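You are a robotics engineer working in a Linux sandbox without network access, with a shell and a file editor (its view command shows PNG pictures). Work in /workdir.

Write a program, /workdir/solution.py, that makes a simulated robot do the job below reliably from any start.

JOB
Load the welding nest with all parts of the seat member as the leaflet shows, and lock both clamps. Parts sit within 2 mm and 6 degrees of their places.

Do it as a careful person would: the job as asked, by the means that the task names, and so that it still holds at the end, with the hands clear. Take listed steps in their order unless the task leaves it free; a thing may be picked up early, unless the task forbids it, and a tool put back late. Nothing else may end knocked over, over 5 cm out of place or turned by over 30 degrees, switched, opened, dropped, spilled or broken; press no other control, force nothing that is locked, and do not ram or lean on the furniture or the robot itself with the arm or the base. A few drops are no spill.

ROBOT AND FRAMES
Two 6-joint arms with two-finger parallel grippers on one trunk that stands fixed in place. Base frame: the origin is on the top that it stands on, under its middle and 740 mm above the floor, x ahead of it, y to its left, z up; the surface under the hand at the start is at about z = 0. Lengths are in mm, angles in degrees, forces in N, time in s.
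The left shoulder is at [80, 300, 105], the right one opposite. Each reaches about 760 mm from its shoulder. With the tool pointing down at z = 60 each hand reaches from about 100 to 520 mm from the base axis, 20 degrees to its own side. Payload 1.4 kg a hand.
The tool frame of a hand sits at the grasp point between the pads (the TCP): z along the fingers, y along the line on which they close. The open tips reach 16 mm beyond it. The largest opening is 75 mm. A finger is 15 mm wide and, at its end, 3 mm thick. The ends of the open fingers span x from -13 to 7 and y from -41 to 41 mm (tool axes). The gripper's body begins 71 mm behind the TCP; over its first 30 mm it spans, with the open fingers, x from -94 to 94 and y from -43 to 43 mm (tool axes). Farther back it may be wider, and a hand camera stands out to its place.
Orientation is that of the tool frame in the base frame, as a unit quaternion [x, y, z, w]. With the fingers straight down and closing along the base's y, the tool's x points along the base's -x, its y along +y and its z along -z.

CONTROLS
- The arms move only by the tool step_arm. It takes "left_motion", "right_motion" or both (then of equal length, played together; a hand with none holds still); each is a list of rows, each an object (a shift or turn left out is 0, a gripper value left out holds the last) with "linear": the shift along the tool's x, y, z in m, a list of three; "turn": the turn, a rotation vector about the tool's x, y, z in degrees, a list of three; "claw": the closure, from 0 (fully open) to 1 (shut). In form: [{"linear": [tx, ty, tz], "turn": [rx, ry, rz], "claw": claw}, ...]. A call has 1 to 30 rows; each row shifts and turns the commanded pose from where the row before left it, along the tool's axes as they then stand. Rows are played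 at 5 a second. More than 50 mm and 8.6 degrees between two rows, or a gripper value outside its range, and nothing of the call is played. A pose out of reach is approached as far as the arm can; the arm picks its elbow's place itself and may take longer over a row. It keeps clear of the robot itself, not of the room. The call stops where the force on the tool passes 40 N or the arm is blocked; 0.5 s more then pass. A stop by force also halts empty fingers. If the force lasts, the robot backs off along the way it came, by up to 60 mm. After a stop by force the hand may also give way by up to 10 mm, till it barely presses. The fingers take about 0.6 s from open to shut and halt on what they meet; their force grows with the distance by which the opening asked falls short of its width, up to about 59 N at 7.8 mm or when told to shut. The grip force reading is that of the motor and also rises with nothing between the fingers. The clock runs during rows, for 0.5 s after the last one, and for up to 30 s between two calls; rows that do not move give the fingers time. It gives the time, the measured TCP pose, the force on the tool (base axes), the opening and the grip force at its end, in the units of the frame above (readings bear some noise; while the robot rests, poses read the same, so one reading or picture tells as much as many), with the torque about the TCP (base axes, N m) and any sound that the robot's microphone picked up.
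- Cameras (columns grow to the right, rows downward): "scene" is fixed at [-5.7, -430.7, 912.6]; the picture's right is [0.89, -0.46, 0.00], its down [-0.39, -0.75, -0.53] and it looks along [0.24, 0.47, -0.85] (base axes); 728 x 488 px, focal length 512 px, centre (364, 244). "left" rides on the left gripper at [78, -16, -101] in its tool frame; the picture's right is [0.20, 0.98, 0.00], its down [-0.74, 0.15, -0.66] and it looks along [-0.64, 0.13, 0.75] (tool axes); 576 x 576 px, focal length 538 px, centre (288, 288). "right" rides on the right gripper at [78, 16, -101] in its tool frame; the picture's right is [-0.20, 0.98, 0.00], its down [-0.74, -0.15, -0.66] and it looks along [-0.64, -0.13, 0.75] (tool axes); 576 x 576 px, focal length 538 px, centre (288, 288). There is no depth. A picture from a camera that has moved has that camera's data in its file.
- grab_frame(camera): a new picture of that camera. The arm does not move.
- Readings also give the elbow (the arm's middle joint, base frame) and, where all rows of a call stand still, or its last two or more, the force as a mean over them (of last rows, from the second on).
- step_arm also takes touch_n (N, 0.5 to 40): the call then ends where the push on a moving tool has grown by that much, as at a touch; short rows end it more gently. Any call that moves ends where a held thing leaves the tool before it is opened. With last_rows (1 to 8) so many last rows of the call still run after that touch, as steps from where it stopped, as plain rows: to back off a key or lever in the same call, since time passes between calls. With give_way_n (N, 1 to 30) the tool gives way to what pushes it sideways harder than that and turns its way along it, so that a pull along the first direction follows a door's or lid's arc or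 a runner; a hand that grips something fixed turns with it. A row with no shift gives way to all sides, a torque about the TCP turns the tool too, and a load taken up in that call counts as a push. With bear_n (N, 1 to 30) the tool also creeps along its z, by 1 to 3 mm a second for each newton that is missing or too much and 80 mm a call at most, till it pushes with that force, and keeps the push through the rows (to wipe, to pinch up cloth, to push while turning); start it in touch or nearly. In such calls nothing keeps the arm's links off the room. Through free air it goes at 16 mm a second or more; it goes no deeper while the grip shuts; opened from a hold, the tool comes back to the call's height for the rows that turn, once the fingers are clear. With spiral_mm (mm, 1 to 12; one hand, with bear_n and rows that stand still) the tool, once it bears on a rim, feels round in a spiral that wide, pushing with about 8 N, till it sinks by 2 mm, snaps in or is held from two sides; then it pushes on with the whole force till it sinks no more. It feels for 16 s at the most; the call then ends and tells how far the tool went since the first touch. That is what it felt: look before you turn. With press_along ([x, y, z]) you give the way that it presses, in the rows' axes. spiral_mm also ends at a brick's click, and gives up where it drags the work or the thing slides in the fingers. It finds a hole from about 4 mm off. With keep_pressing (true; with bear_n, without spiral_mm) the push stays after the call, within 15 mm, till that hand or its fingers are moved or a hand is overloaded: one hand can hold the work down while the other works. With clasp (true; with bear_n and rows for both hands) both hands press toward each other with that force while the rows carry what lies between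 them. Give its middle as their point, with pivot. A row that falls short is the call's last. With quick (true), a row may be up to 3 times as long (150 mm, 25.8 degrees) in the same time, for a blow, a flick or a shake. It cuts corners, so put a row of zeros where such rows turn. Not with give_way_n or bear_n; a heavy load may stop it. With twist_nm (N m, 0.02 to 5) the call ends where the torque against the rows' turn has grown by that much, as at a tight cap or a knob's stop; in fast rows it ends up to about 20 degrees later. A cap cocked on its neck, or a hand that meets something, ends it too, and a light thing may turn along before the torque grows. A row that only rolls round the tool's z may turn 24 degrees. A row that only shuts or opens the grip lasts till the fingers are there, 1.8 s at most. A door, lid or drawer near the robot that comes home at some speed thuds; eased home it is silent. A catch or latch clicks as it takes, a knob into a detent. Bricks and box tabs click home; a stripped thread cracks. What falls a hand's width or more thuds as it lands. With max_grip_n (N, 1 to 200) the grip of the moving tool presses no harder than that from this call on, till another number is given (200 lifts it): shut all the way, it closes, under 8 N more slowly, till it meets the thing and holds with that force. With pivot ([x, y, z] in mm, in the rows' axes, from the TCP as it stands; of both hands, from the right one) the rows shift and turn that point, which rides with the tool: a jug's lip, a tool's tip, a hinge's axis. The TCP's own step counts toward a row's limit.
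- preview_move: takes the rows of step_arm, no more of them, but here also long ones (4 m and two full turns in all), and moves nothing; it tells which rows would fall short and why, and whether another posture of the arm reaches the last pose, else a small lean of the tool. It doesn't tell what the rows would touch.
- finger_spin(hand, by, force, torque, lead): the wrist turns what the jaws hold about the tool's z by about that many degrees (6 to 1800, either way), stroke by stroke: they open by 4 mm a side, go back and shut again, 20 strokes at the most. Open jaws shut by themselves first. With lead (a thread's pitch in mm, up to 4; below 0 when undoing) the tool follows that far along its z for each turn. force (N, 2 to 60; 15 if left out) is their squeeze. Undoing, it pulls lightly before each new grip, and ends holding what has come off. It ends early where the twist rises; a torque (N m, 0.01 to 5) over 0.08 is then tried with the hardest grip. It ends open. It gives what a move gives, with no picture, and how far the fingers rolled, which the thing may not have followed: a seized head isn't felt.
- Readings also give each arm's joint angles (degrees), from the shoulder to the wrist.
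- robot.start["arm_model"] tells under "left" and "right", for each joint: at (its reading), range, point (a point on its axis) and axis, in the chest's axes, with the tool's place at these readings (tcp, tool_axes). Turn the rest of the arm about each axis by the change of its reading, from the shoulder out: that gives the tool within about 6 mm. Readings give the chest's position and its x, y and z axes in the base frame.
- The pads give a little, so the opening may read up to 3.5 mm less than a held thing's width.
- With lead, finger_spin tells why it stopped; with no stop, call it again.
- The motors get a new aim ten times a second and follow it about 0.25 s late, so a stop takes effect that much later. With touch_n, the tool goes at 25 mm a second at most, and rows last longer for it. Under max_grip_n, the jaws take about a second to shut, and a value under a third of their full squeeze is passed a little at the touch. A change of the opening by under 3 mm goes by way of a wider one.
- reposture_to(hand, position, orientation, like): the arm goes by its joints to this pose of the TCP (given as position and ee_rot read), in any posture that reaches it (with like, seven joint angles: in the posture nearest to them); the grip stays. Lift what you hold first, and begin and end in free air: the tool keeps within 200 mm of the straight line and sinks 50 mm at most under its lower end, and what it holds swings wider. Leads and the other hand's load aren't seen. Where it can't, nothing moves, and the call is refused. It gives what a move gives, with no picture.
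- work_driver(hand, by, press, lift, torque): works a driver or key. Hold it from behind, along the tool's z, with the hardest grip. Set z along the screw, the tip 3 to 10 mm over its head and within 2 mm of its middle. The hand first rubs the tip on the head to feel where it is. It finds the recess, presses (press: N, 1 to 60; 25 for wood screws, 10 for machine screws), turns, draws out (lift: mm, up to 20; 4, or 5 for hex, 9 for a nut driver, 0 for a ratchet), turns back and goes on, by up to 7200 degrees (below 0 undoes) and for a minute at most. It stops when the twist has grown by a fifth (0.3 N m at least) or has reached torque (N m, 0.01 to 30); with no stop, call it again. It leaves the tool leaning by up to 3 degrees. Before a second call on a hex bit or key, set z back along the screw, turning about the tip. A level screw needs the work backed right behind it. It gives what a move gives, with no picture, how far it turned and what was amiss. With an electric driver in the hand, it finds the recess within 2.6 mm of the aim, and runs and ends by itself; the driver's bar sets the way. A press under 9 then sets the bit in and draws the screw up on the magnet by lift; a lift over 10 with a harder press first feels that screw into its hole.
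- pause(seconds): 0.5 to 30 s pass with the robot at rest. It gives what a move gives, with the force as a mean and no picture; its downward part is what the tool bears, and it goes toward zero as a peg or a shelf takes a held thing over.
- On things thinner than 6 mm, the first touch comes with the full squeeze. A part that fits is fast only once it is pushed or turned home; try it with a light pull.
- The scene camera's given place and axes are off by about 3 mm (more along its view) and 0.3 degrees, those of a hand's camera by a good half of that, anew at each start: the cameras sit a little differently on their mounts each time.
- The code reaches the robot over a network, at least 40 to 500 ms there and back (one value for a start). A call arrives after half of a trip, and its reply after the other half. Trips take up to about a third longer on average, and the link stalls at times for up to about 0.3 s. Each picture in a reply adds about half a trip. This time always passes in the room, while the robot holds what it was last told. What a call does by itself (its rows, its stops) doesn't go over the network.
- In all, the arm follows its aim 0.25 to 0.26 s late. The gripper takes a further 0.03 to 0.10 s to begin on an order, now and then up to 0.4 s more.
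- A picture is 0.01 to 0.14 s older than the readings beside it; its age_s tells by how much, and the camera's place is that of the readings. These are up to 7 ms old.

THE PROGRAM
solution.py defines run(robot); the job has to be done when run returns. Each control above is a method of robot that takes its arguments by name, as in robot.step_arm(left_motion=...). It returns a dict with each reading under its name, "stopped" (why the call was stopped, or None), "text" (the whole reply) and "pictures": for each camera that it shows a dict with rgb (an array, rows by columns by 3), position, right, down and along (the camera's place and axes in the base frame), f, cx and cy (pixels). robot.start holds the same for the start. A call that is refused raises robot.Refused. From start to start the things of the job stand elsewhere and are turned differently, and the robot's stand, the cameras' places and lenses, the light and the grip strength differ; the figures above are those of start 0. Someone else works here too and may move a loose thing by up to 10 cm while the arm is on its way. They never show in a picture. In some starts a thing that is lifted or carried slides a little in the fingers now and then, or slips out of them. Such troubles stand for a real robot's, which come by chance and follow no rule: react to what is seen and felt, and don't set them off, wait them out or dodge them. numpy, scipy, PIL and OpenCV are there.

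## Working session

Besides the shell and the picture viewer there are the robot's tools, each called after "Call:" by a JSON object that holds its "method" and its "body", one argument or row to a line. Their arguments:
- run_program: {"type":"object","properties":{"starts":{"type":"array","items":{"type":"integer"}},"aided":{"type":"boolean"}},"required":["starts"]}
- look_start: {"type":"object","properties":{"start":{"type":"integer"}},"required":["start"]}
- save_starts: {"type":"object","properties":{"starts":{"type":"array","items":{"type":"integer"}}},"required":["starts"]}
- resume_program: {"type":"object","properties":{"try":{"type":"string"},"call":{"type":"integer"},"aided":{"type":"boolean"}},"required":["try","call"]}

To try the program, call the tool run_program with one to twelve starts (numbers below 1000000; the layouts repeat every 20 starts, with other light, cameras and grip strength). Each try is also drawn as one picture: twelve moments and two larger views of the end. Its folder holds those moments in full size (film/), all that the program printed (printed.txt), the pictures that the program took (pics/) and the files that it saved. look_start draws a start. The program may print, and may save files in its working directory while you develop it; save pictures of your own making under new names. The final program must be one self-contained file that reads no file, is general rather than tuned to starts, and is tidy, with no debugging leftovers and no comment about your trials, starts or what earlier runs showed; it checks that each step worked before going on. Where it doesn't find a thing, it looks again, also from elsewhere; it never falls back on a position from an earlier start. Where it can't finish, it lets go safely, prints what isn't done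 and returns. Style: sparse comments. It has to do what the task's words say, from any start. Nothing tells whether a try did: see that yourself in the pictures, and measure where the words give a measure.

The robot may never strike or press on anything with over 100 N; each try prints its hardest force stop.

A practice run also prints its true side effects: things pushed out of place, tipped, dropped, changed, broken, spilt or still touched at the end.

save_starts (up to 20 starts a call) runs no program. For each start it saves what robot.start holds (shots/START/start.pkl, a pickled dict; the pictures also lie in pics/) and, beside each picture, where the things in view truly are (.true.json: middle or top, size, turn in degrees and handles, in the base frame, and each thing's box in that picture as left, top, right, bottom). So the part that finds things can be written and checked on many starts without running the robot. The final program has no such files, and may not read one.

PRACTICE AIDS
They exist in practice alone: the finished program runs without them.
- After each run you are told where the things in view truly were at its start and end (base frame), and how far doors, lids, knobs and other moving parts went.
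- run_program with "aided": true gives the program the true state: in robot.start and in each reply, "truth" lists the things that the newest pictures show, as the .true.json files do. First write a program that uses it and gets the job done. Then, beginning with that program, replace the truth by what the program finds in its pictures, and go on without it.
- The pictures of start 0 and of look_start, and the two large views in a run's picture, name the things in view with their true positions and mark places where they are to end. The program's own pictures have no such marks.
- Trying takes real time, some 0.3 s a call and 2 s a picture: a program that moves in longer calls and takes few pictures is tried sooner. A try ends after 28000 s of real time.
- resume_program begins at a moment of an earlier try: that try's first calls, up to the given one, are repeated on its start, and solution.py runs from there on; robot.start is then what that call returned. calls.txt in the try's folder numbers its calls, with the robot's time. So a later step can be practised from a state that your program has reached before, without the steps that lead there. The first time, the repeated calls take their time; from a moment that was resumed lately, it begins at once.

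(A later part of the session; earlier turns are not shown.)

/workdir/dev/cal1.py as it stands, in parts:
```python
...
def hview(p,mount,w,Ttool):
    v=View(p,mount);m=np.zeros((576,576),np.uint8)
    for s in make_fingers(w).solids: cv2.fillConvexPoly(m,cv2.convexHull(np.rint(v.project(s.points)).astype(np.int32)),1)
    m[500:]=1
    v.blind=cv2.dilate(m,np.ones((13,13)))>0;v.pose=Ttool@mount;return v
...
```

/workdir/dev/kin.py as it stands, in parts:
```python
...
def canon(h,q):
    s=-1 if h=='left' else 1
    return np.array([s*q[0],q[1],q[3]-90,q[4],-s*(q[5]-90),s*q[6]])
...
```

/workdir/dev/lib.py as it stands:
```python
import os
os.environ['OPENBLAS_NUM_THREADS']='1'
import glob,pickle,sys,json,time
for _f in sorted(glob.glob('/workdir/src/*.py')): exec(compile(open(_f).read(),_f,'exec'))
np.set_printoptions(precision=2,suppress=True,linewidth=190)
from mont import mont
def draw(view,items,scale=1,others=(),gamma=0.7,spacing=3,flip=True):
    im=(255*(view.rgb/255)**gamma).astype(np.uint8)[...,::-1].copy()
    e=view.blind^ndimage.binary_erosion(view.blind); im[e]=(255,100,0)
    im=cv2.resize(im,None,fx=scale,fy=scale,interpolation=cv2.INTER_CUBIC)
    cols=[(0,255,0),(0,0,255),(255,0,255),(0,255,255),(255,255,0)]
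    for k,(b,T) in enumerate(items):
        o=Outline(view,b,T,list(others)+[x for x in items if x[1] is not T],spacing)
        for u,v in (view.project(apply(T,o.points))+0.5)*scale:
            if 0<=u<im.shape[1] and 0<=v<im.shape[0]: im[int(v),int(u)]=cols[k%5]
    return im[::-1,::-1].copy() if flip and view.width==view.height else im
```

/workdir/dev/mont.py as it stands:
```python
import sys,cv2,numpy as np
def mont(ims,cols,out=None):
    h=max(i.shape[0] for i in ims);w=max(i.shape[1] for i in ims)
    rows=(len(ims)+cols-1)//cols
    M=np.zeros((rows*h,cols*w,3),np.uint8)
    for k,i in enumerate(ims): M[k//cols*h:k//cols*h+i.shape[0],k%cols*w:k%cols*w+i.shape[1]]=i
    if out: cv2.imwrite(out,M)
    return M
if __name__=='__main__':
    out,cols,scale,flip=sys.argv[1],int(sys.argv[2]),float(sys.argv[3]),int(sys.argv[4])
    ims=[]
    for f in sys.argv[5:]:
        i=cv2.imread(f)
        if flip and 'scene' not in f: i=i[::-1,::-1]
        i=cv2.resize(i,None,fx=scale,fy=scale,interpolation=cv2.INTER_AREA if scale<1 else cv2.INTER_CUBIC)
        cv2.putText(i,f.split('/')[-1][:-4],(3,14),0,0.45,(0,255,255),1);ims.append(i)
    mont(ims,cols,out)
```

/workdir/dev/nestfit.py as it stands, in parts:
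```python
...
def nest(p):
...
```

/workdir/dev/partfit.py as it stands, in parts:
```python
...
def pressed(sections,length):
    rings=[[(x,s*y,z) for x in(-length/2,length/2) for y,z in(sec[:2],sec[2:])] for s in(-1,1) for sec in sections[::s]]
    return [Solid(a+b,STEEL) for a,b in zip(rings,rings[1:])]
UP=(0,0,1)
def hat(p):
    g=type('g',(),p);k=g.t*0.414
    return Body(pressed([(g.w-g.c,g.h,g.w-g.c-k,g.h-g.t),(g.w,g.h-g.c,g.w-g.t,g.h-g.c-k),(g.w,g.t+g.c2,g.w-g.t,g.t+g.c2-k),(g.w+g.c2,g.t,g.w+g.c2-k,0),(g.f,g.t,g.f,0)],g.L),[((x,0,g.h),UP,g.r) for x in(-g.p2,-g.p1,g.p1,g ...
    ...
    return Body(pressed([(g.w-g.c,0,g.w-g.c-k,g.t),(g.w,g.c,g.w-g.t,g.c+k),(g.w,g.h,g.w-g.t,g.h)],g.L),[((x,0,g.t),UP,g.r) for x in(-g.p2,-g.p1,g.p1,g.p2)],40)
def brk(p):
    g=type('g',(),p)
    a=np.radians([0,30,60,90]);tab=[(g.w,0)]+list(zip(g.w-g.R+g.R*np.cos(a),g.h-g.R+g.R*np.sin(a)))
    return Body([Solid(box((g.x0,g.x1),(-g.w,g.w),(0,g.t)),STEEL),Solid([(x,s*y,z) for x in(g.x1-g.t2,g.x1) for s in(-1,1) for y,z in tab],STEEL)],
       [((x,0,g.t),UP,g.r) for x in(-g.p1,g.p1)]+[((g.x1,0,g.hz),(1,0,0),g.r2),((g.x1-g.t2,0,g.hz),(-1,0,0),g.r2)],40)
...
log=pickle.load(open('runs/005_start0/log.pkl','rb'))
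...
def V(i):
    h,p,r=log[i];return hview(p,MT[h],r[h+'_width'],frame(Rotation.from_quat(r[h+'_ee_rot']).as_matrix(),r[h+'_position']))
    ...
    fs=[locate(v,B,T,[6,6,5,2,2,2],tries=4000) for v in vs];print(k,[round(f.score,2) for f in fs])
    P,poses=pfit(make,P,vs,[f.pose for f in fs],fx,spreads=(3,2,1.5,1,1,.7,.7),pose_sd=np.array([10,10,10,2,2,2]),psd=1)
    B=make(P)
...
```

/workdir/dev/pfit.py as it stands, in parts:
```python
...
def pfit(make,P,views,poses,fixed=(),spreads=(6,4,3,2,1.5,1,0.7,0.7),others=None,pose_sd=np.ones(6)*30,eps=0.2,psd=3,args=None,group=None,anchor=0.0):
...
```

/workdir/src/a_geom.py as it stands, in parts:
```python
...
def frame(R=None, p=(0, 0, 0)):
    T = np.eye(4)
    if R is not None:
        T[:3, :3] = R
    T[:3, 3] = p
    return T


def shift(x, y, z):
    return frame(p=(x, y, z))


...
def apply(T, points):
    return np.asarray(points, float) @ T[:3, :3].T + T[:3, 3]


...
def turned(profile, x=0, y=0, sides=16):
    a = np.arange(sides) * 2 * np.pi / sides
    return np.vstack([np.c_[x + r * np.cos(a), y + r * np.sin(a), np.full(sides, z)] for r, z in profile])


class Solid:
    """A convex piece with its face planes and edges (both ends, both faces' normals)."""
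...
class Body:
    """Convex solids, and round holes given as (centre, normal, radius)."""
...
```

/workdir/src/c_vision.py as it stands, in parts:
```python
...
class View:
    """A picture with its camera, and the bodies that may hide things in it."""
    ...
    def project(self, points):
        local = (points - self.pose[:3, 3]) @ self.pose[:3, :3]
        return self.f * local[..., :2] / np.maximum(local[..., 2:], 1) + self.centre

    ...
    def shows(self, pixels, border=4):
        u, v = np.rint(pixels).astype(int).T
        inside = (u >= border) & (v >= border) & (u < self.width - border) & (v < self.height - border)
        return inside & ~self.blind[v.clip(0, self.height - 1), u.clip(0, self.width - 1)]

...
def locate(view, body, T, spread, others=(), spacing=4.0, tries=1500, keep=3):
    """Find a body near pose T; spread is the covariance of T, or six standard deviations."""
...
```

View /workdir/tmp/m.png

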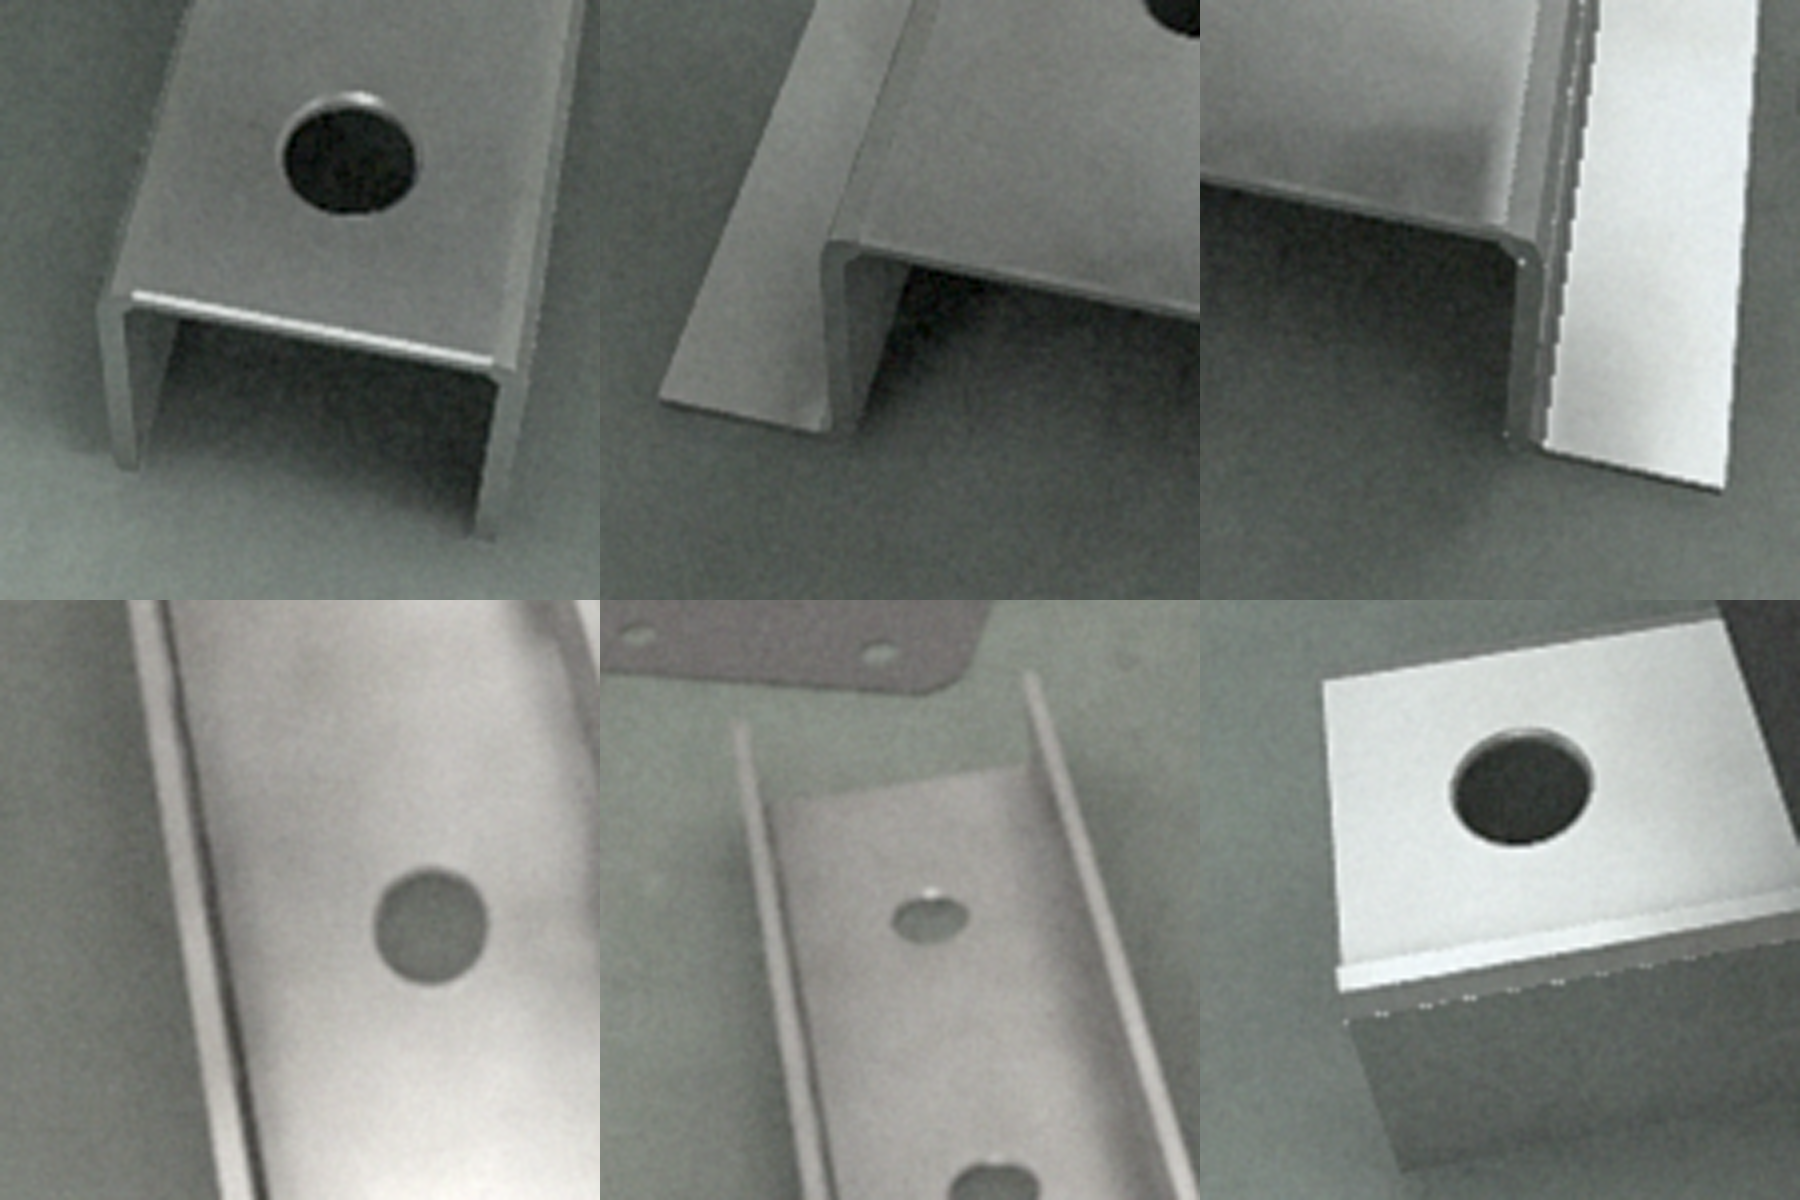

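```bash
cd /workdir; python3 - <<'E'
s=open('dev/partfit.py').read()
a=s.index('def hat(p)');b=s.index('def brk(p)')
s=s[:a]+'''def bend(g,z,s):
    return [(g.w-g.c,z,g.w-g.c-0.1,z+s*g.t),(g.w-.293*g.c,z+s*.293*g.c,g.w-g.c-0.05,z+s*(g.t+.01)),(g.w,z+s*g.c,g.w-g.tw,z+s*g.c)]
def hat(p):
    g=type('g',(),p)
    return Body(pressed(bend(g,g.h,-1)+[(g.w,g.t,g.w-g.tw,0),(g.f,g.t,g.f,0)],g.L),[((x,0,g.h),UP,g.r) for x in(-g.p2,-g.p1,g.p1,g.p2)],20)
def stiff(p):
    g=type('g',(),p)
    return Body(pressed(bend(g,g.h,-1)+[(g.w,0,g.w-g.tw,0)],g.L),[((x,0,g.h),UP,g.r) for x in(-g.p1,g.p1)],20)
def chan(p):
    g=type('g',(),p)
    return Body(pressed(bend(g,0,1)+[(g.w,g.h,g.w-g.tw,g.h)],g.L),[((x,0,g.t),UP,g.r) for x in(-g.p2,-g.p1,g.p1,g.p2)],80)
'''+s[b:]
a=s.index('  jobs=');b=s.index('  ims=[]')
s=s[:a]+'''  jobs=dict(hat=(hat,dict(t=1.5,tw=2.5,w=25,c=3.2,h=36.5,f=43,L=220,r=5.5,p1=28,p2=80),('p2','t','tw'),[13,14,15],frame(rz(-70),(260,389,0))),
   stiff=(stiff,dict(t=1.5,tw=2.3,w=17,c=3,h=31,L=88,r=5.5,p1=28),('p1','t'),[15,17,18,20,16],frame(rz(-177),(441,422,0))),
   chan=(chan,dict(t=1.5,tw=2,w=22,c=3,h=18,L=220,r=5.5,p1=28,p2=80),('p2','p1','L','t','c'),[32],frame(rz(-68),(132,75,0))),
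   brk=(brk,dict(t=1.5,t2=2,w=18,R=7,h=30,x0=-40,x1=48,r=5.5,p1=26,hz=18.5,r2=5),('p1','t'),[26,27],frame(rz(81),(230,-149,0))),
   nut=(nut,dict(R=11,h=10,r=5.6),('R',),[25,27],frame(rz(12),(306,-106,0))),)
'''+s[b:]
s=s.replace("spreads=(3,2,1.5,1,1,.7,.7)","spreads=(1.5,1,1,1,.7,.7,.7)").replace("[-3:]","[-1:]")
open('dev/partfit.py','w').write(s)
E
time python3 dev/partfit.py hat stiff chan brk nut; python3 - <<'E'
import pickle
l=pickle.load(open('/workdir/runs/006_start0/log.pkl','rb'))
for t in l[0]['truth']: print(t)
E
```

```text
hat [0.78, 0.69, 0.72]
1.5 [0.83 0.98]; 1 [0.81 0.74]; 1 [0.81 0.72]; 1 [0.81 0.71]; 0.7 [0.76 0.62]; 0.7 [0.76 0.6 ]; 0.7 [0.76 0.59]; 
t=1.50, tw=2.50, w=25.43, c=3.35, h=34.72, f=42.54, L=219.51, r=5.29, p1=28.01, p2=80.00
[-4.84  0.74  4.34  1.67  0.9  -0.65] 0.7688664264427073
[-7.23 -1.58  2.77  1.29  1.48 -0.57] 0.7225220708332147
[-2.02 -1.32  2.33 -3.08  0.57 -0.78] 0.804359972338386
stiff [0.63, 0.75, 0.73, 0.69, 0.71]
1.5 [0.8  0.86]; 1 [0.76 0.71]; 1 [0.76 0.7 ]; 1 [0.76 0.69]; 0.7 [0.71 0.61]; 0.7 [0.71 0.58]; 0.7 [0.71 0.58]; 
t=1.50, tw=2.02, w=17.09, c=2.90, h=31.37, L=87.71, r=5.71, p1=28.00
[-1.68  0.68  1.13 -0.21  0.7  -0.95] 0.6341755280472204
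[ 0.24 -3.31  1.49  0.22  0.73 -0.27] 0.7689007473923481
[ 0.13 -3.29  1.62  0.15  0.56 -0.2 ] 0.7274306946521549
[ 0.52 -3.4   1.5   0.07  0.31 -0.03] 0.6973471911710536
[-1.66 -0.7  -0.35 -0.3   0.6  -1.01] 0.709919385118081
chan [0.88]
1.5 [0.9 0.5]; 1 [0.9  0.31]; 1 [0.9 0.3]; 1 [0.9 0.3]; 0.7 [0.89 0.29]; 0.7 [0.89 0.29]; 0.7 [0.89 0.29]; 
t=1.50, tw=2.39, w=22.27, c=3.00, h=17.45, L=220.00, r=5.57, p1=28.00, p2=80.00
[-3.13 -2.73  4.02 -1.37  1.09  1.56] 0.9016453403396514
brk [0.81, 0.81]
1.5 [0.85 0.62]; 1 [0.84 0.56]; 1 [0.84 0.55]; 1 [0.84 0.55]; 0.7 [0.8  0.55]; 0.7 [0.8  0.56]; 0.7 [0.8  0.56]; 
t=1.50, t2=1.95, w=17.74, R=6.83, h=29.46, x0=-39.53, x1=47.90, r=5.54, p1=26.00, hz=18.05, r2=4.95
[ 1.72  1.42  0.77  1.46 -0.43  1.36] 0.8136608329284143
[ 0.75  0.46  1.32 -0.17 -0.65  0.93] 0.8038896374516842
nut [0.76, 0.8]
1.5 [0.86 0.67]; 1 [0.86 0.43]; 1 [0.87 0.38]; 1 [0.86 0.38]; 0.7 [0.86 0.37]; 0.7 [0.85 0.37]; 0.7 [0.85 0.37]; 
R=11.00, h=8.76, r=5.15
[ 0.98 -0.01 -0.09  1.55  0.03  1.36] 0.8336411393287759
[ 2.19  2.11 -0.76  0.72 -1.21  0.14] 0.873859584033663
{'name': 'narrow channel', 'centre': [132.0, 75.0, 9.0], 'size': [220.0, 44.0, 18.0], 'yaw': -68.0, 'tilt': 0, 'foot_top_z': [0.0, 18.0]}
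{'name': 'short stiffener', 'centre': [441.0, 422.0, 16.0], 'size': [88.0, 34.0, 32.0], 'yaw': -177.0, 'tilt': 0, 'foot_top_z': [0.0, 32.0]}
{'name': 'flanged pressing', 'centre': [260.0, 389.0, 18.0], 'size': [220.0, 86.0, 36.0], 'yaw': -70.0, 'tilt': 0, 'foot_top_z': [0.0, 37.0]}
{'name': 'crush tube', 'centre': [466.0, -148.0, 16.0], 'size': [18.0, 18.0, 32.0], 'yaw': 172.0, 'tilt': 0, 'foot_top_z': [0.0, 32.0]}
{'name': 'seat bracket', 'centre': [503.0, 207.0, 15.0], 'size': [88.0, 36.0, 30.0], 'yaw': 16.0, 'tilt': 0, 'foot_top_z': [0.0, 30.0]}
{'name': 'crush tube', 'centre': [314.0, -233.0, 16.0], 'size': [18.0, 18.0, 32.0], 'yaw': -23.0, 'tilt': 0, 'foot_top_z': [0.0, 32.0]}
{'name': 'seat bracket', 'centre': [230.0, -145.0, 15.0], 'size': [88.0, 36.0, 30.0], 'yaw': 81.0, 'tilt': 0, 'foot_top_z': [0.0, 30.0]}
{'name': 'yellow weld nut', 'centre': [199.0, -319.0, 5.0], 'size': [22.0, 19.0, 10.0], 'yaw': 26.0, 'tilt': 0, 'foot_top_z': [0.0, 10.0]}
{'name': 'yellow weld nut', 'centre': [306.0, -106.0, 5.0], 'size': [22.0, 19.0, 10.0], 'yaw': 12.0, 'tilt': 0, 'foot_top_z': [0.0, 10.0]}
{'name': 'yellow weld nut', 'centre': [506.0, 52.0, 5.0], 'size': [22.0, 19.0, 10.0], 'yaw': -76.0, 'tilt': 0, 'foot_top_z': [0.0, 10.0]}
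real	0m6.739s
user	0m6.482s
sys	0m0.256s
```

View /workdir/tmp/m.png

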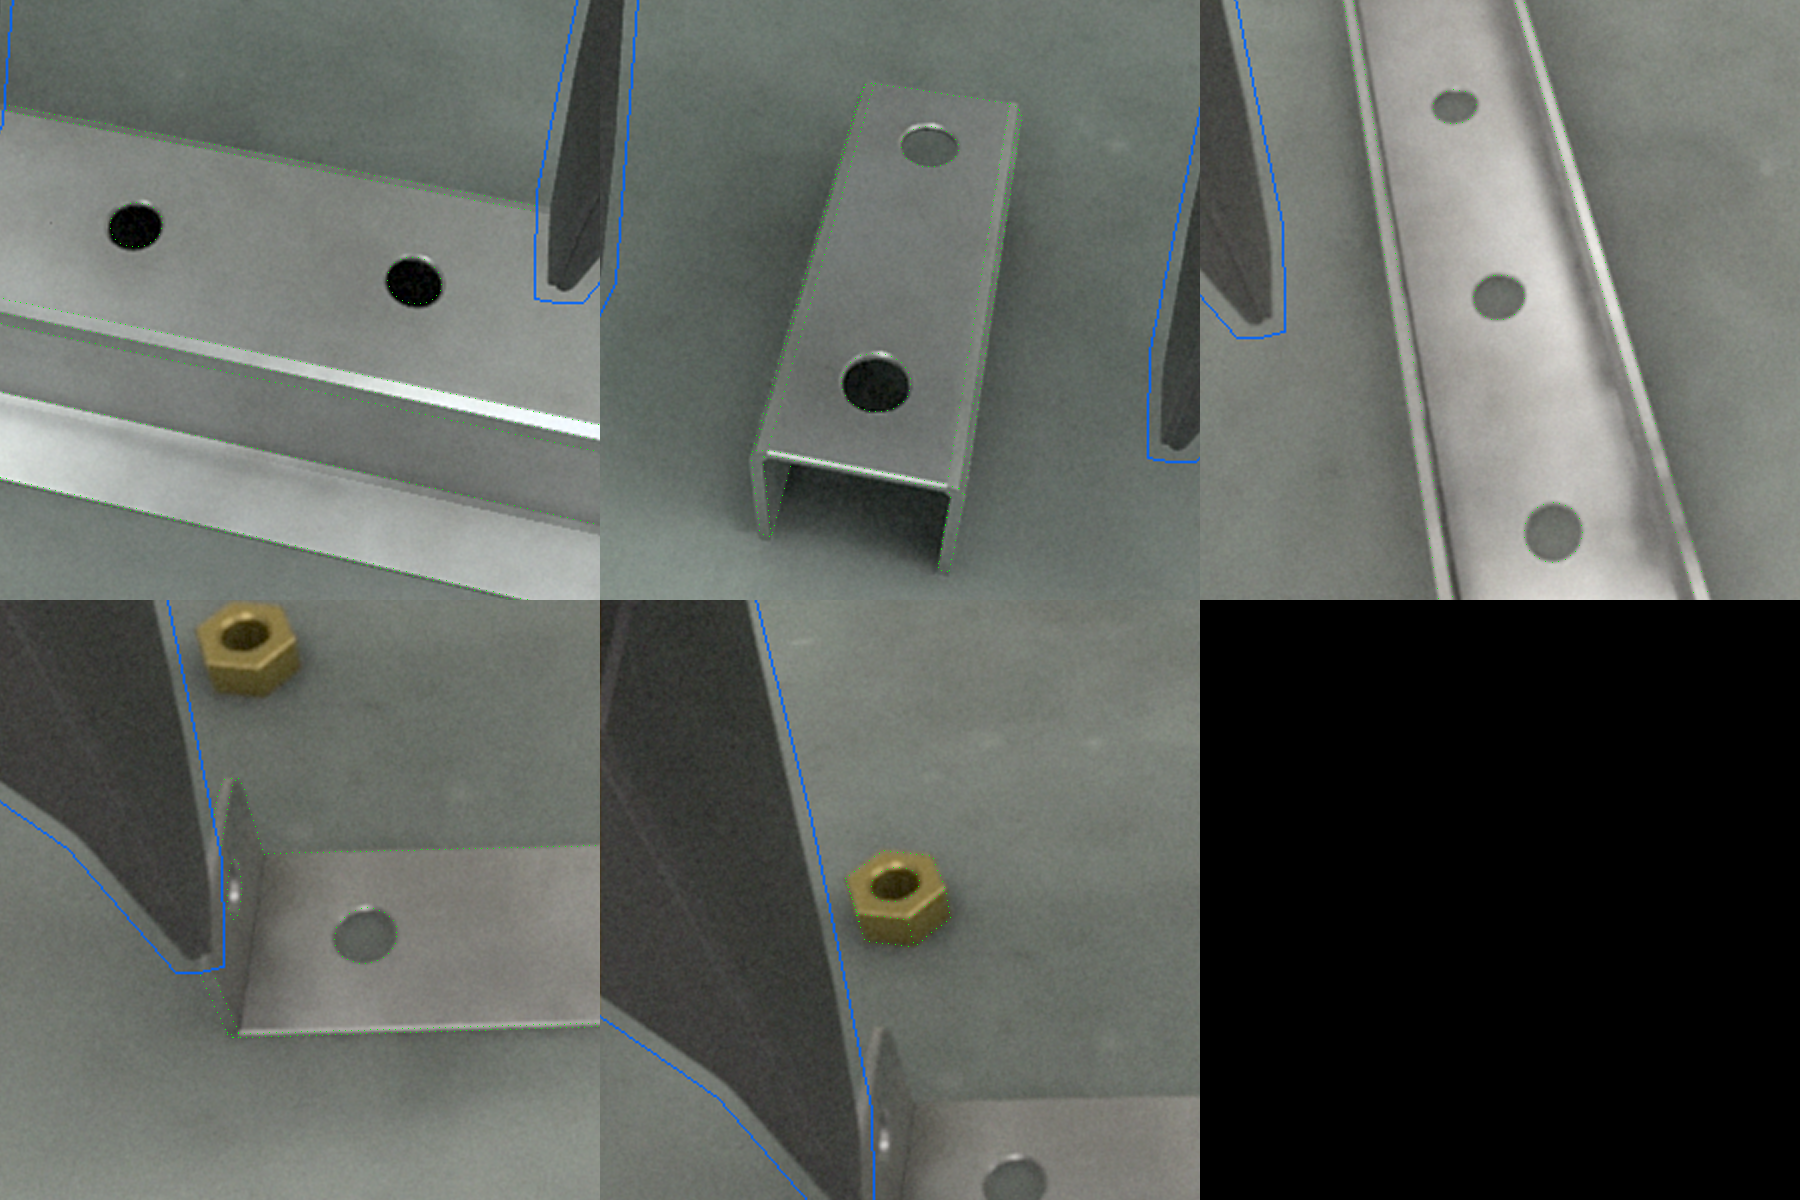

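```bash
cd /workdir; cat > dev/lev0.py <<'E'
from partfit import *
from nestfit import nest
P,_=pickle.load(open('tmp/nestP.pkl','rb'));B=nest(P)
cal=pickle.load(open('tmp/cal1.pkl','rb'))
views=[]
for i in list(range(0,13))+[21,22,23,24,25,28,29,30,31]:
    v=V(i);f=locate(v,B,shift(315,100,0),[6,6,6,2,2,2],tries=3000)
    if f.score>.5 and f.count>100: v.pose=inv(f.pose)@v.pose;v.cache={};views.append(v)
for s in cal:
    L=pickle.load(open(f'runs/006_start{s}/log.pkl','rb'))
    for r in cal[s][:22]:
        views.append(hview(L[r['i']]['pic'],r['mount'],75,inv(r['N'])@r['true']))
pts=np.array([(72,54,93),(80,54,150),(80,54,170),(120,54,86),(150,54,82)],float)
c=[]
for k,v in enumerate(views):
    for s in(1,-1):
        px=v.project(pts*(1,s,1));c.append((v.shows(px).sum(),k,s))
c.sort(reverse=True);print(c[:20]);ims=[]
for n,k,s in c[:9]:
    ims.append(draw(views[k],[(B,np.eye(4))]))
mont(ims,3,'tmp/m.png')
pickle.dump([(views[k].__dict__,s) for n,k,s in c[:14]],open('tmp/levviews.pkl','wb'))
E
python3 dev/lev0.py
```

```text
[(np.int64(5), 72, 1), (np.int64(5), 50, 1), (np.int64(5), 50, -1), (np.int64(5), 9, 1), (np.int64(5), 9, -1), (np.int64(4), 138, -1), (np.int64(4), 115, -1), (np.int64(4), 114, 1), (np.int64(4), 94, 1), (np.int64(4), 94, -1), (np.int64(4), 93, -1), (np.int64(4), 72, -1), (np.int64(4), 71, 1), (np.int64(4), 70, 1), (np.int64(4), 69, 1), (np.int64(4), 49, -1), (np.int64(4), 48, -1), (np.int64(4), 47, -1), (np.int64(4), 0, -1), (np.int64(3), 137, 1)]
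```

View /workdir/tmp/m.png

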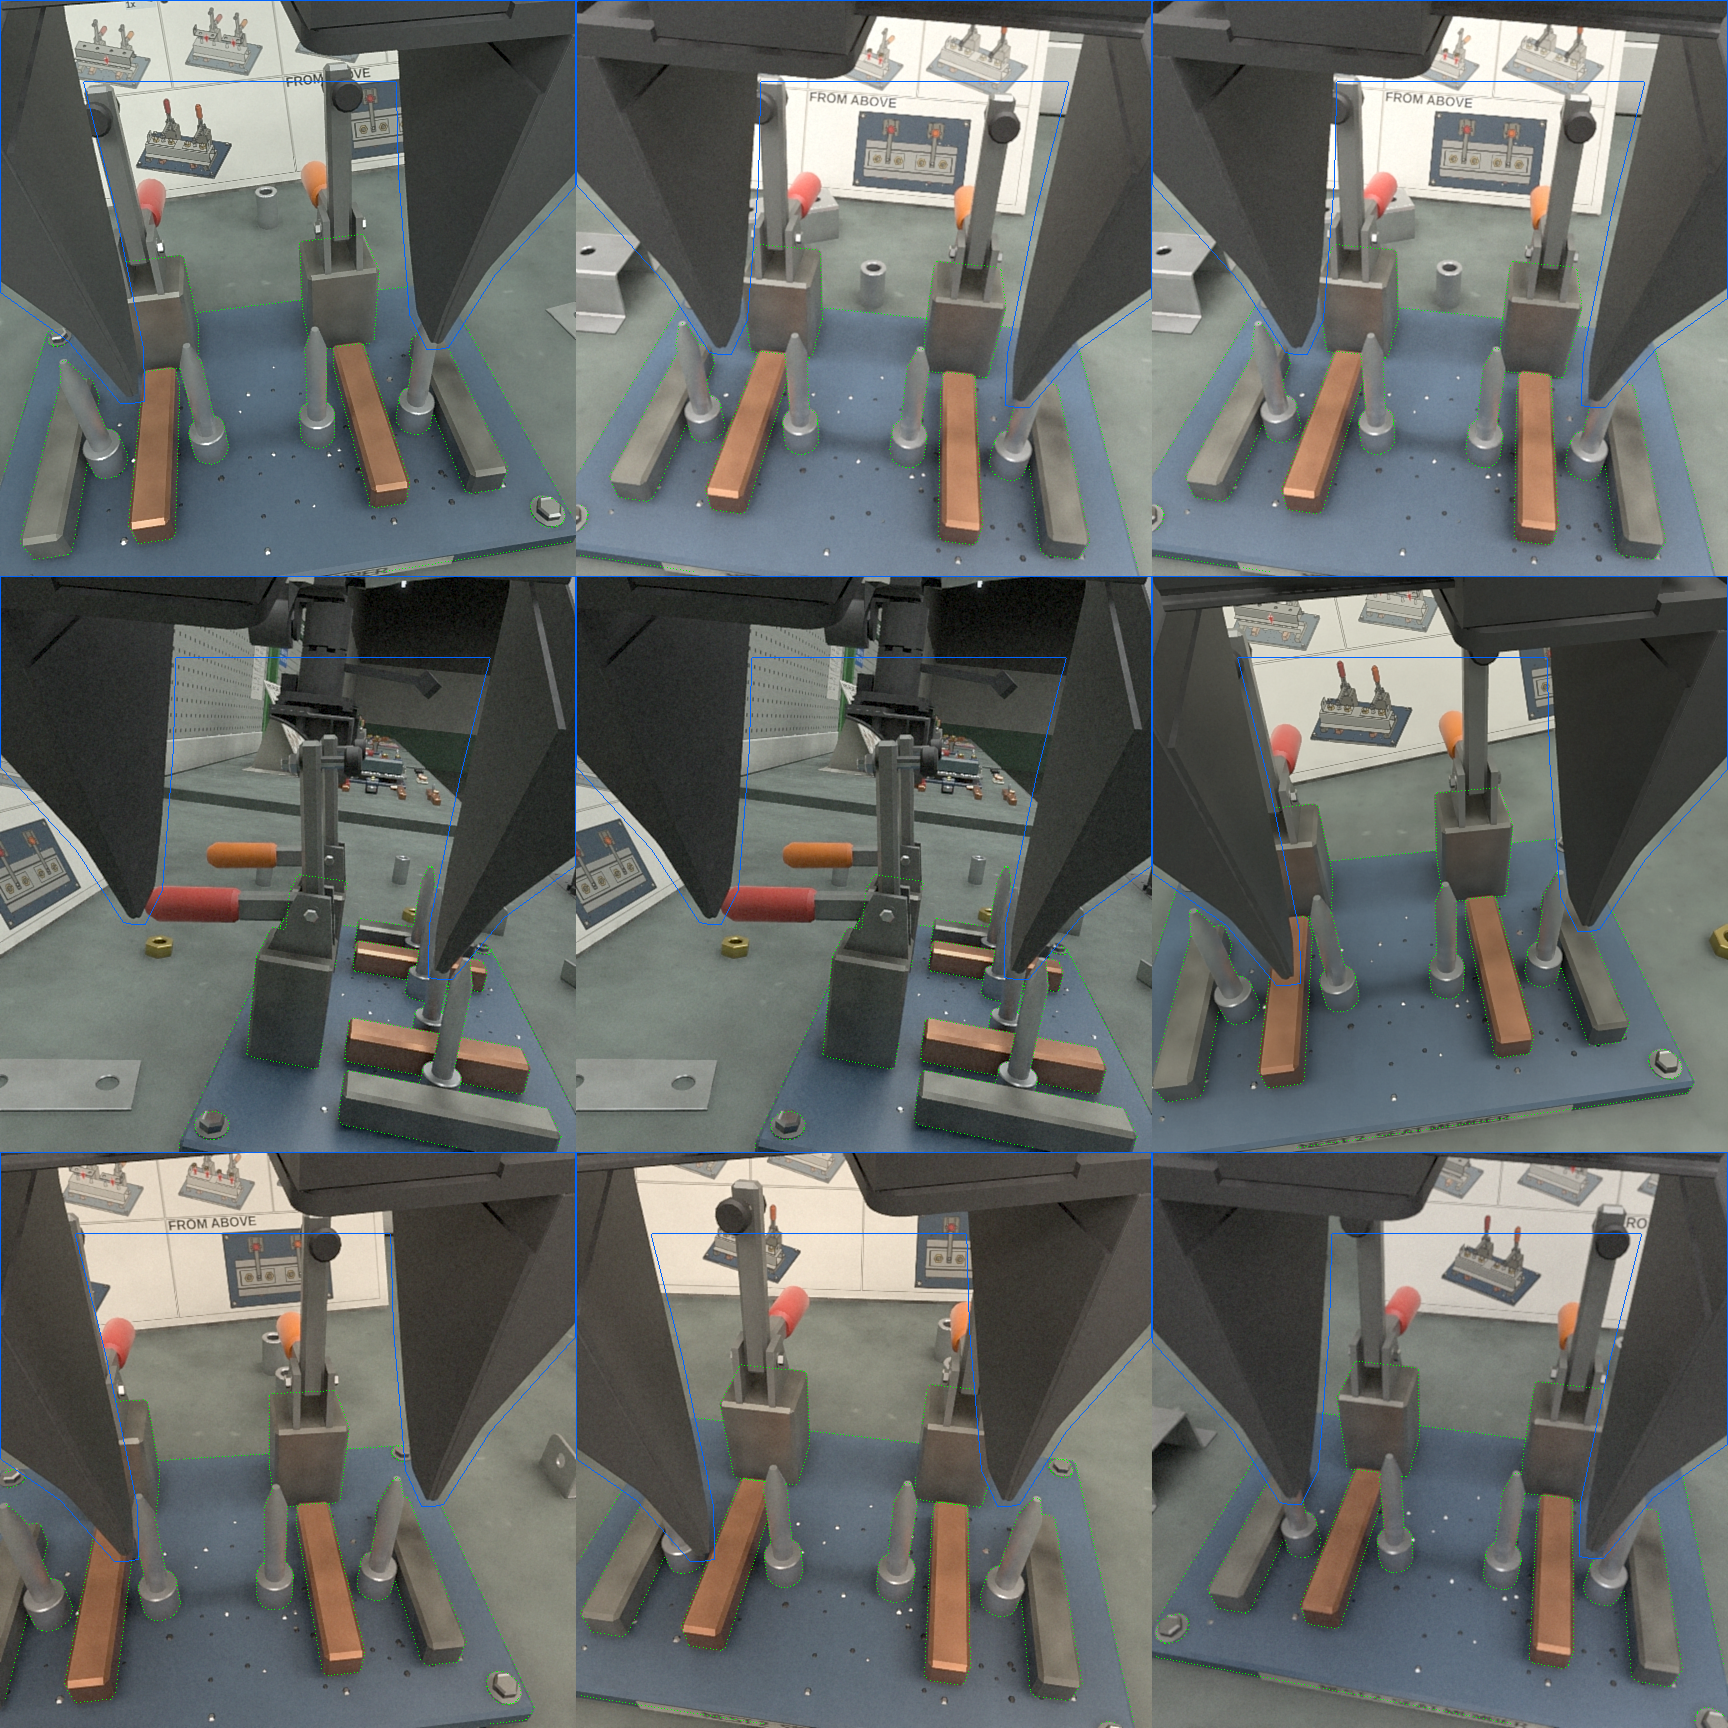

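```bash
cd /workdir; cat > dev/lev1.py <<'E'
from lib import *
from pfit import pfit
from nestfit import nest
NP,_=pickle.load(open('tmp/nestP.pkl','rb'));NB=nest(NP)
vs=[];poses=[];args=[]
for d,s in pickle.load(open('tmp/levviews.pkl','rb')):
    v=View.__new__(View);v.__dict__.update(d);vs.append(v);poses.append(frame(ry(98),(72,54*s,92.4)));args.append((RED if s>0 else ORANGE,))
def lever(p,col):
    g=type('g',(),p);R=inv(frame(ry(98)))
    S=[Solid(box((-g.al,6),(-g.aw,g.aw),(-g.ah,g.ah2),1),IRON),Solid(turned([(g.pr,-g.p0),(g.pr,-g.p1)],-g.px),BLACK),
       Solid(box((-g.sw,g.sw),(-g.st,g.st),(0,44)),IRON),Solid(turned([(g.gr,g.g0),(g.gr,g.g1),(g.gr*.75,(g.g1+2*g.g2)/3),(g.gr*.3,g.g2)]),col)]
    for s in(-1,1): S.append(Solid(apply(R,[(x,s*y,z) for y in(g.c0,g.c1) for x,z in((-g.k0,-23),(g.k1,-23),(-g.k2,g.kz),(g.k3,g.kz))]),IRON))
    return Body(S)
SHEET[[IRON,BLACK]]=True
P=dict(al=82,aw=5.5,ah=5,ah2=5,pr=7,p0=21,p1=14,px=72,sw=6,st=3,gr=9,g0=42,g1=84,g2=92,c0=6.5,c1=10,k0=13,k1=18,k2=10,k3=10,kz=9)
P,poses=pfit(lever,P,vs,poses,(),spreads=(4,3,2,2,1.5,1,1,.7),pose_sd=np.array([.5,.5,.5,.1,.1,.1]),psd=1.5,args=args)
ims=[]
for k in(0,2,3,4,6,7):
    v=vs[k];X=poses[k];B=lever(P,*args[k]);im=draw(v,[(B,X)],2,flip=False);c=(v.project(apply(X,B.points)).mean(0)*2).astype(int).clip(300,852)
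    ims.append(im[c[1]-300:c[1]+300,c[0]-300:c[0]+300][::-1,::-1])
mont(ims,3,'tmp/m.png')
E
python3 dev/lev1.py
```

```text
4 [0.8  1.88]; 3 [0.79 1.43]; 2 [0.74 1.15]; 2 [0.76 1.17]; 1.5 [0.73 0.96]; 1 [0.7  0.63]; 1 [0.7  0.57]; 0.7 [0.66 0.49]; 
al=81.47, aw=5.60, ah=5.76, ah2=4.41, pr=6.85, p0=22.35, p1=17.19, px=71.75, sw=5.74, st=5.84, gr=8.96, g0=40.56, g1=81.42, g2=88.51, c0=6.84, c1=6.89, k0=13.99, k1=22.95, k2=8.77, k3=10.86, kz=9.17
```

View /workdir/tmp/m.png

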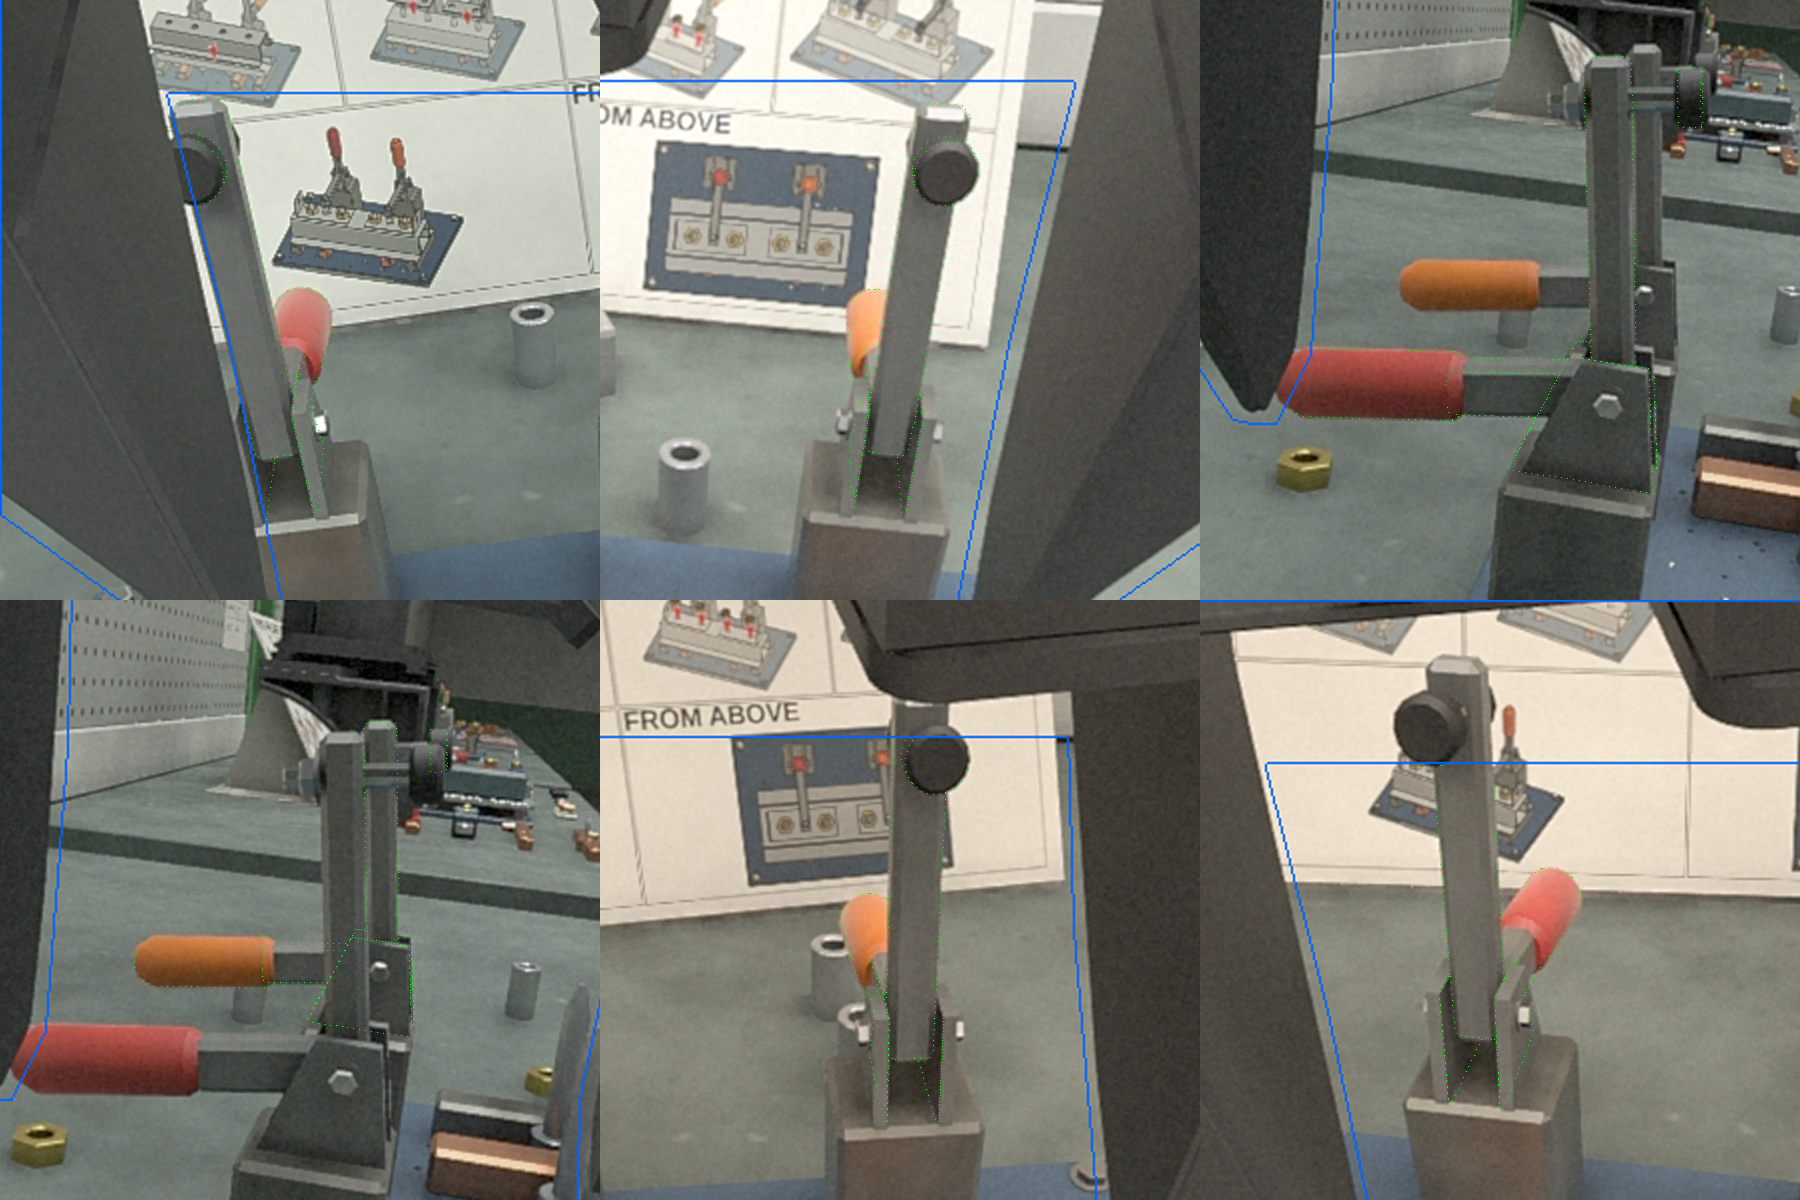

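```bash
cd /workdir; python3 - <<'E'
import sys;sys.path.insert(0,'dev')
from kin import *
import pickle
for s in (0,7):
    L=pickle.load(open(f'runs/006_start{s}/log.pkl','rb'))
    l0=[l for l in L if l['tag']=='step'][0];h=l0['h']
    for j in range(6):
        S=[l for l in L if l['tag']==f'step{j}']
        if j<2: print('cmd',np.array([l['cmd'][j]-l0['cmd'][j] for l in S]))
        print(' J',j+1,np.array([canon(h,l['r'][h+'_joint angles'])[j]-l0['cmd'][j] for l in S]))
print(S[0]['r'])
E
```

```text
cmd [ 0.2   0.4   0.6   0.8   0.4   0.   -0.2  -0.4  -0.48 -0.56 -0.64 -0.72 -0.8   0.  ]
 J 1 [-0.45 -0.15  0.05  0.35  0.35  0.05  0.05 -0.05 -0.05 -0.25 -0.25 -0.35 -0.35 -0.15]
cmd [ 0.62  1.25  1.88  2.5   1.25  0.   -0.62 -1.25 -1.5  -1.75 -2.   -2.25 -2.5   0.  ]
 J 2 [ 1.09  1.09  1.19  1.19  1.09  1.09  0.89  0.09 -0.01 -0.71 -0.81 -0.91 -1.01 -0.91]
 J 3 [-0.06  0.54  1.24  1.84  1.84  1.74  1.24  0.24  0.14 -0.16 -0.46 -0.56 -0.96 -0.66]
 J 4 [ 0.57  0.67  0.77  1.07  1.07  0.87  0.27  0.07 -0.73 -0.83 -0.83 -1.03 -1.33 -1.13]
 J 5 [-0.6 -0.   0.6  1.3  1.4  1.1  0.9  0.3 -0.3 -0.5 -0.5 -1.1 -1.1 -0.8]
 J 6 [-0.15  0.15  0.95  1.65  1.75  1.15  0.25 -0.35 -0.45 -1.05 -1.15 -1.15 -1.75 -1.15]
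cmd [ 0.2   0.4   0.6   0.8   0.4   0.   -0.2  -0.4  -0.48 -0.56 -0.64 -0.72 -0.8   0.  ]
 J 1 [ 0.73  0.73  0.83  0.93  0.83  0.63  0.63  0.33  0.13  0.13  0.13 -0.07 -0.17  0.13]
cmd [ 0.62  1.25  1.88  2.5   1.25  0.   -0.62 -1.25 -1.5  -1.75 -2.   -2.25 -2.5   0.  ]
 J 2 [-0.36  0.34  1.14  1.54  1.44  1.34  0.94  0.44 -0.26 -0.46 -0.66 -0.66 -1.26 -0.86]
 J 3 [ 0.19  0.19  0.99  1.19  1.39  0.89  0.59 -0.01 -0.41 -0.91 -1.11 -1.21 -1.51 -1.01]
 J 4 [ 0.97  1.07  1.07  1.27  1.07  0.97  0.97  0.47 -0.03 -0.13 -0.53 -0.63 -1.13 -1.03]
 J 5 [ 0.5  0.6  0.7  1.4  1.3  1.1  0.4  0.1 -0.3 -0.5 -0.9 -1.1 -1.4 -1.2]
 J 6 [ 0.53  0.73  1.33  1.63  1.73  1.33  0.43 -0.07 -0.17 -0.47 -0.47 -1.07 -1.27 -0.87]
{'stopped': None, 'text': "clock: 165.9\nleft_position: [13.8, 565.5, 280.5]\nleft_ee_rot: [0.736, -0.62, -0.207, -0.178]\nleft_wrist_force: [0.2, -0.3, 0.1]\nleft_ft_torque: [0.01, -0.01, -0.02]\nleft_width: 74.9\nleft_grip_force: 0.0\nleft_joint angles: [-100.0, -10.3, 0.0, 79.4, 79.1, 89.7, -0.1]\nleft_elbow: [64.9, 273.0, 365.1]\nright_position: [316.5, -260.5, 129.1]\nright_ee_rot: [-0.704, 0.71, -0.016, 0.009]\nright_wrist_force: [0.0, 0.3, 1.5]\nright_ft_torque: [-0.06, -0.09, 0.02]\nright_width: 74.6\nright_grip_force: 0.1\nright_joint angles: [18.7, -2.0, 0.0, 105.8, 74.5, 91.1, -70.9]\nright_elbow: [70.0, -296.9, 368.9]\nright joints allow a turn about the tool's z of: [200.0, -40.0]\nchest position: [-0.2, -0.0, 105.0]\nchest axes: [[1.0, 0.0, 0.0], [0.0, 1.0, 0.0], [0.0, 0.0, 1.0]]", 'clock': 165.9, 'left_position': [13.8, 565.5, 280.5], 'left_ee_rot': [0.736, -0.62, -0.207, -0.178], 'left_wrist_force': [0.2, -0.3, 0.1], 'left_ft_torque': [0.01, -0.01, -0.02], 'left_width': 74.9, 'left_grip_force': 0.0, 'left_joint angles': [-100.0, -10.3, 0.0, 79.4, 79.1, 89.7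, -0.1], 'left_elbow': [64.9, 273.0, 365.1], 'right_position': [316.5, -260.5, 129.1], 'right_ee_rot': [-0.704, 0.71, -0.016, 0.009], 'right_wrist_force': [0.0, 0.3, 1.5], 'right_ft_torque': [-0.06, -0.09, 0.02], 'right_width': 74.6, 'right_grip_force': 0.1, 'right_joint angles': [18.7, -2.0, 0.0, 105.8, 74.5, 91.1, -70.9], 'right_elbow': [70.0, -296.9, 368.9], "right joints allow a turn about the tool's z of": [200.0, -40.0], 'chest position': [-0.2, -0.0, 105.0], 'chest axes': [[1.0, 0.0, 0.0], [0.0, 1.0, 0.0], [0.0, 0.0, 1.0]]}
```

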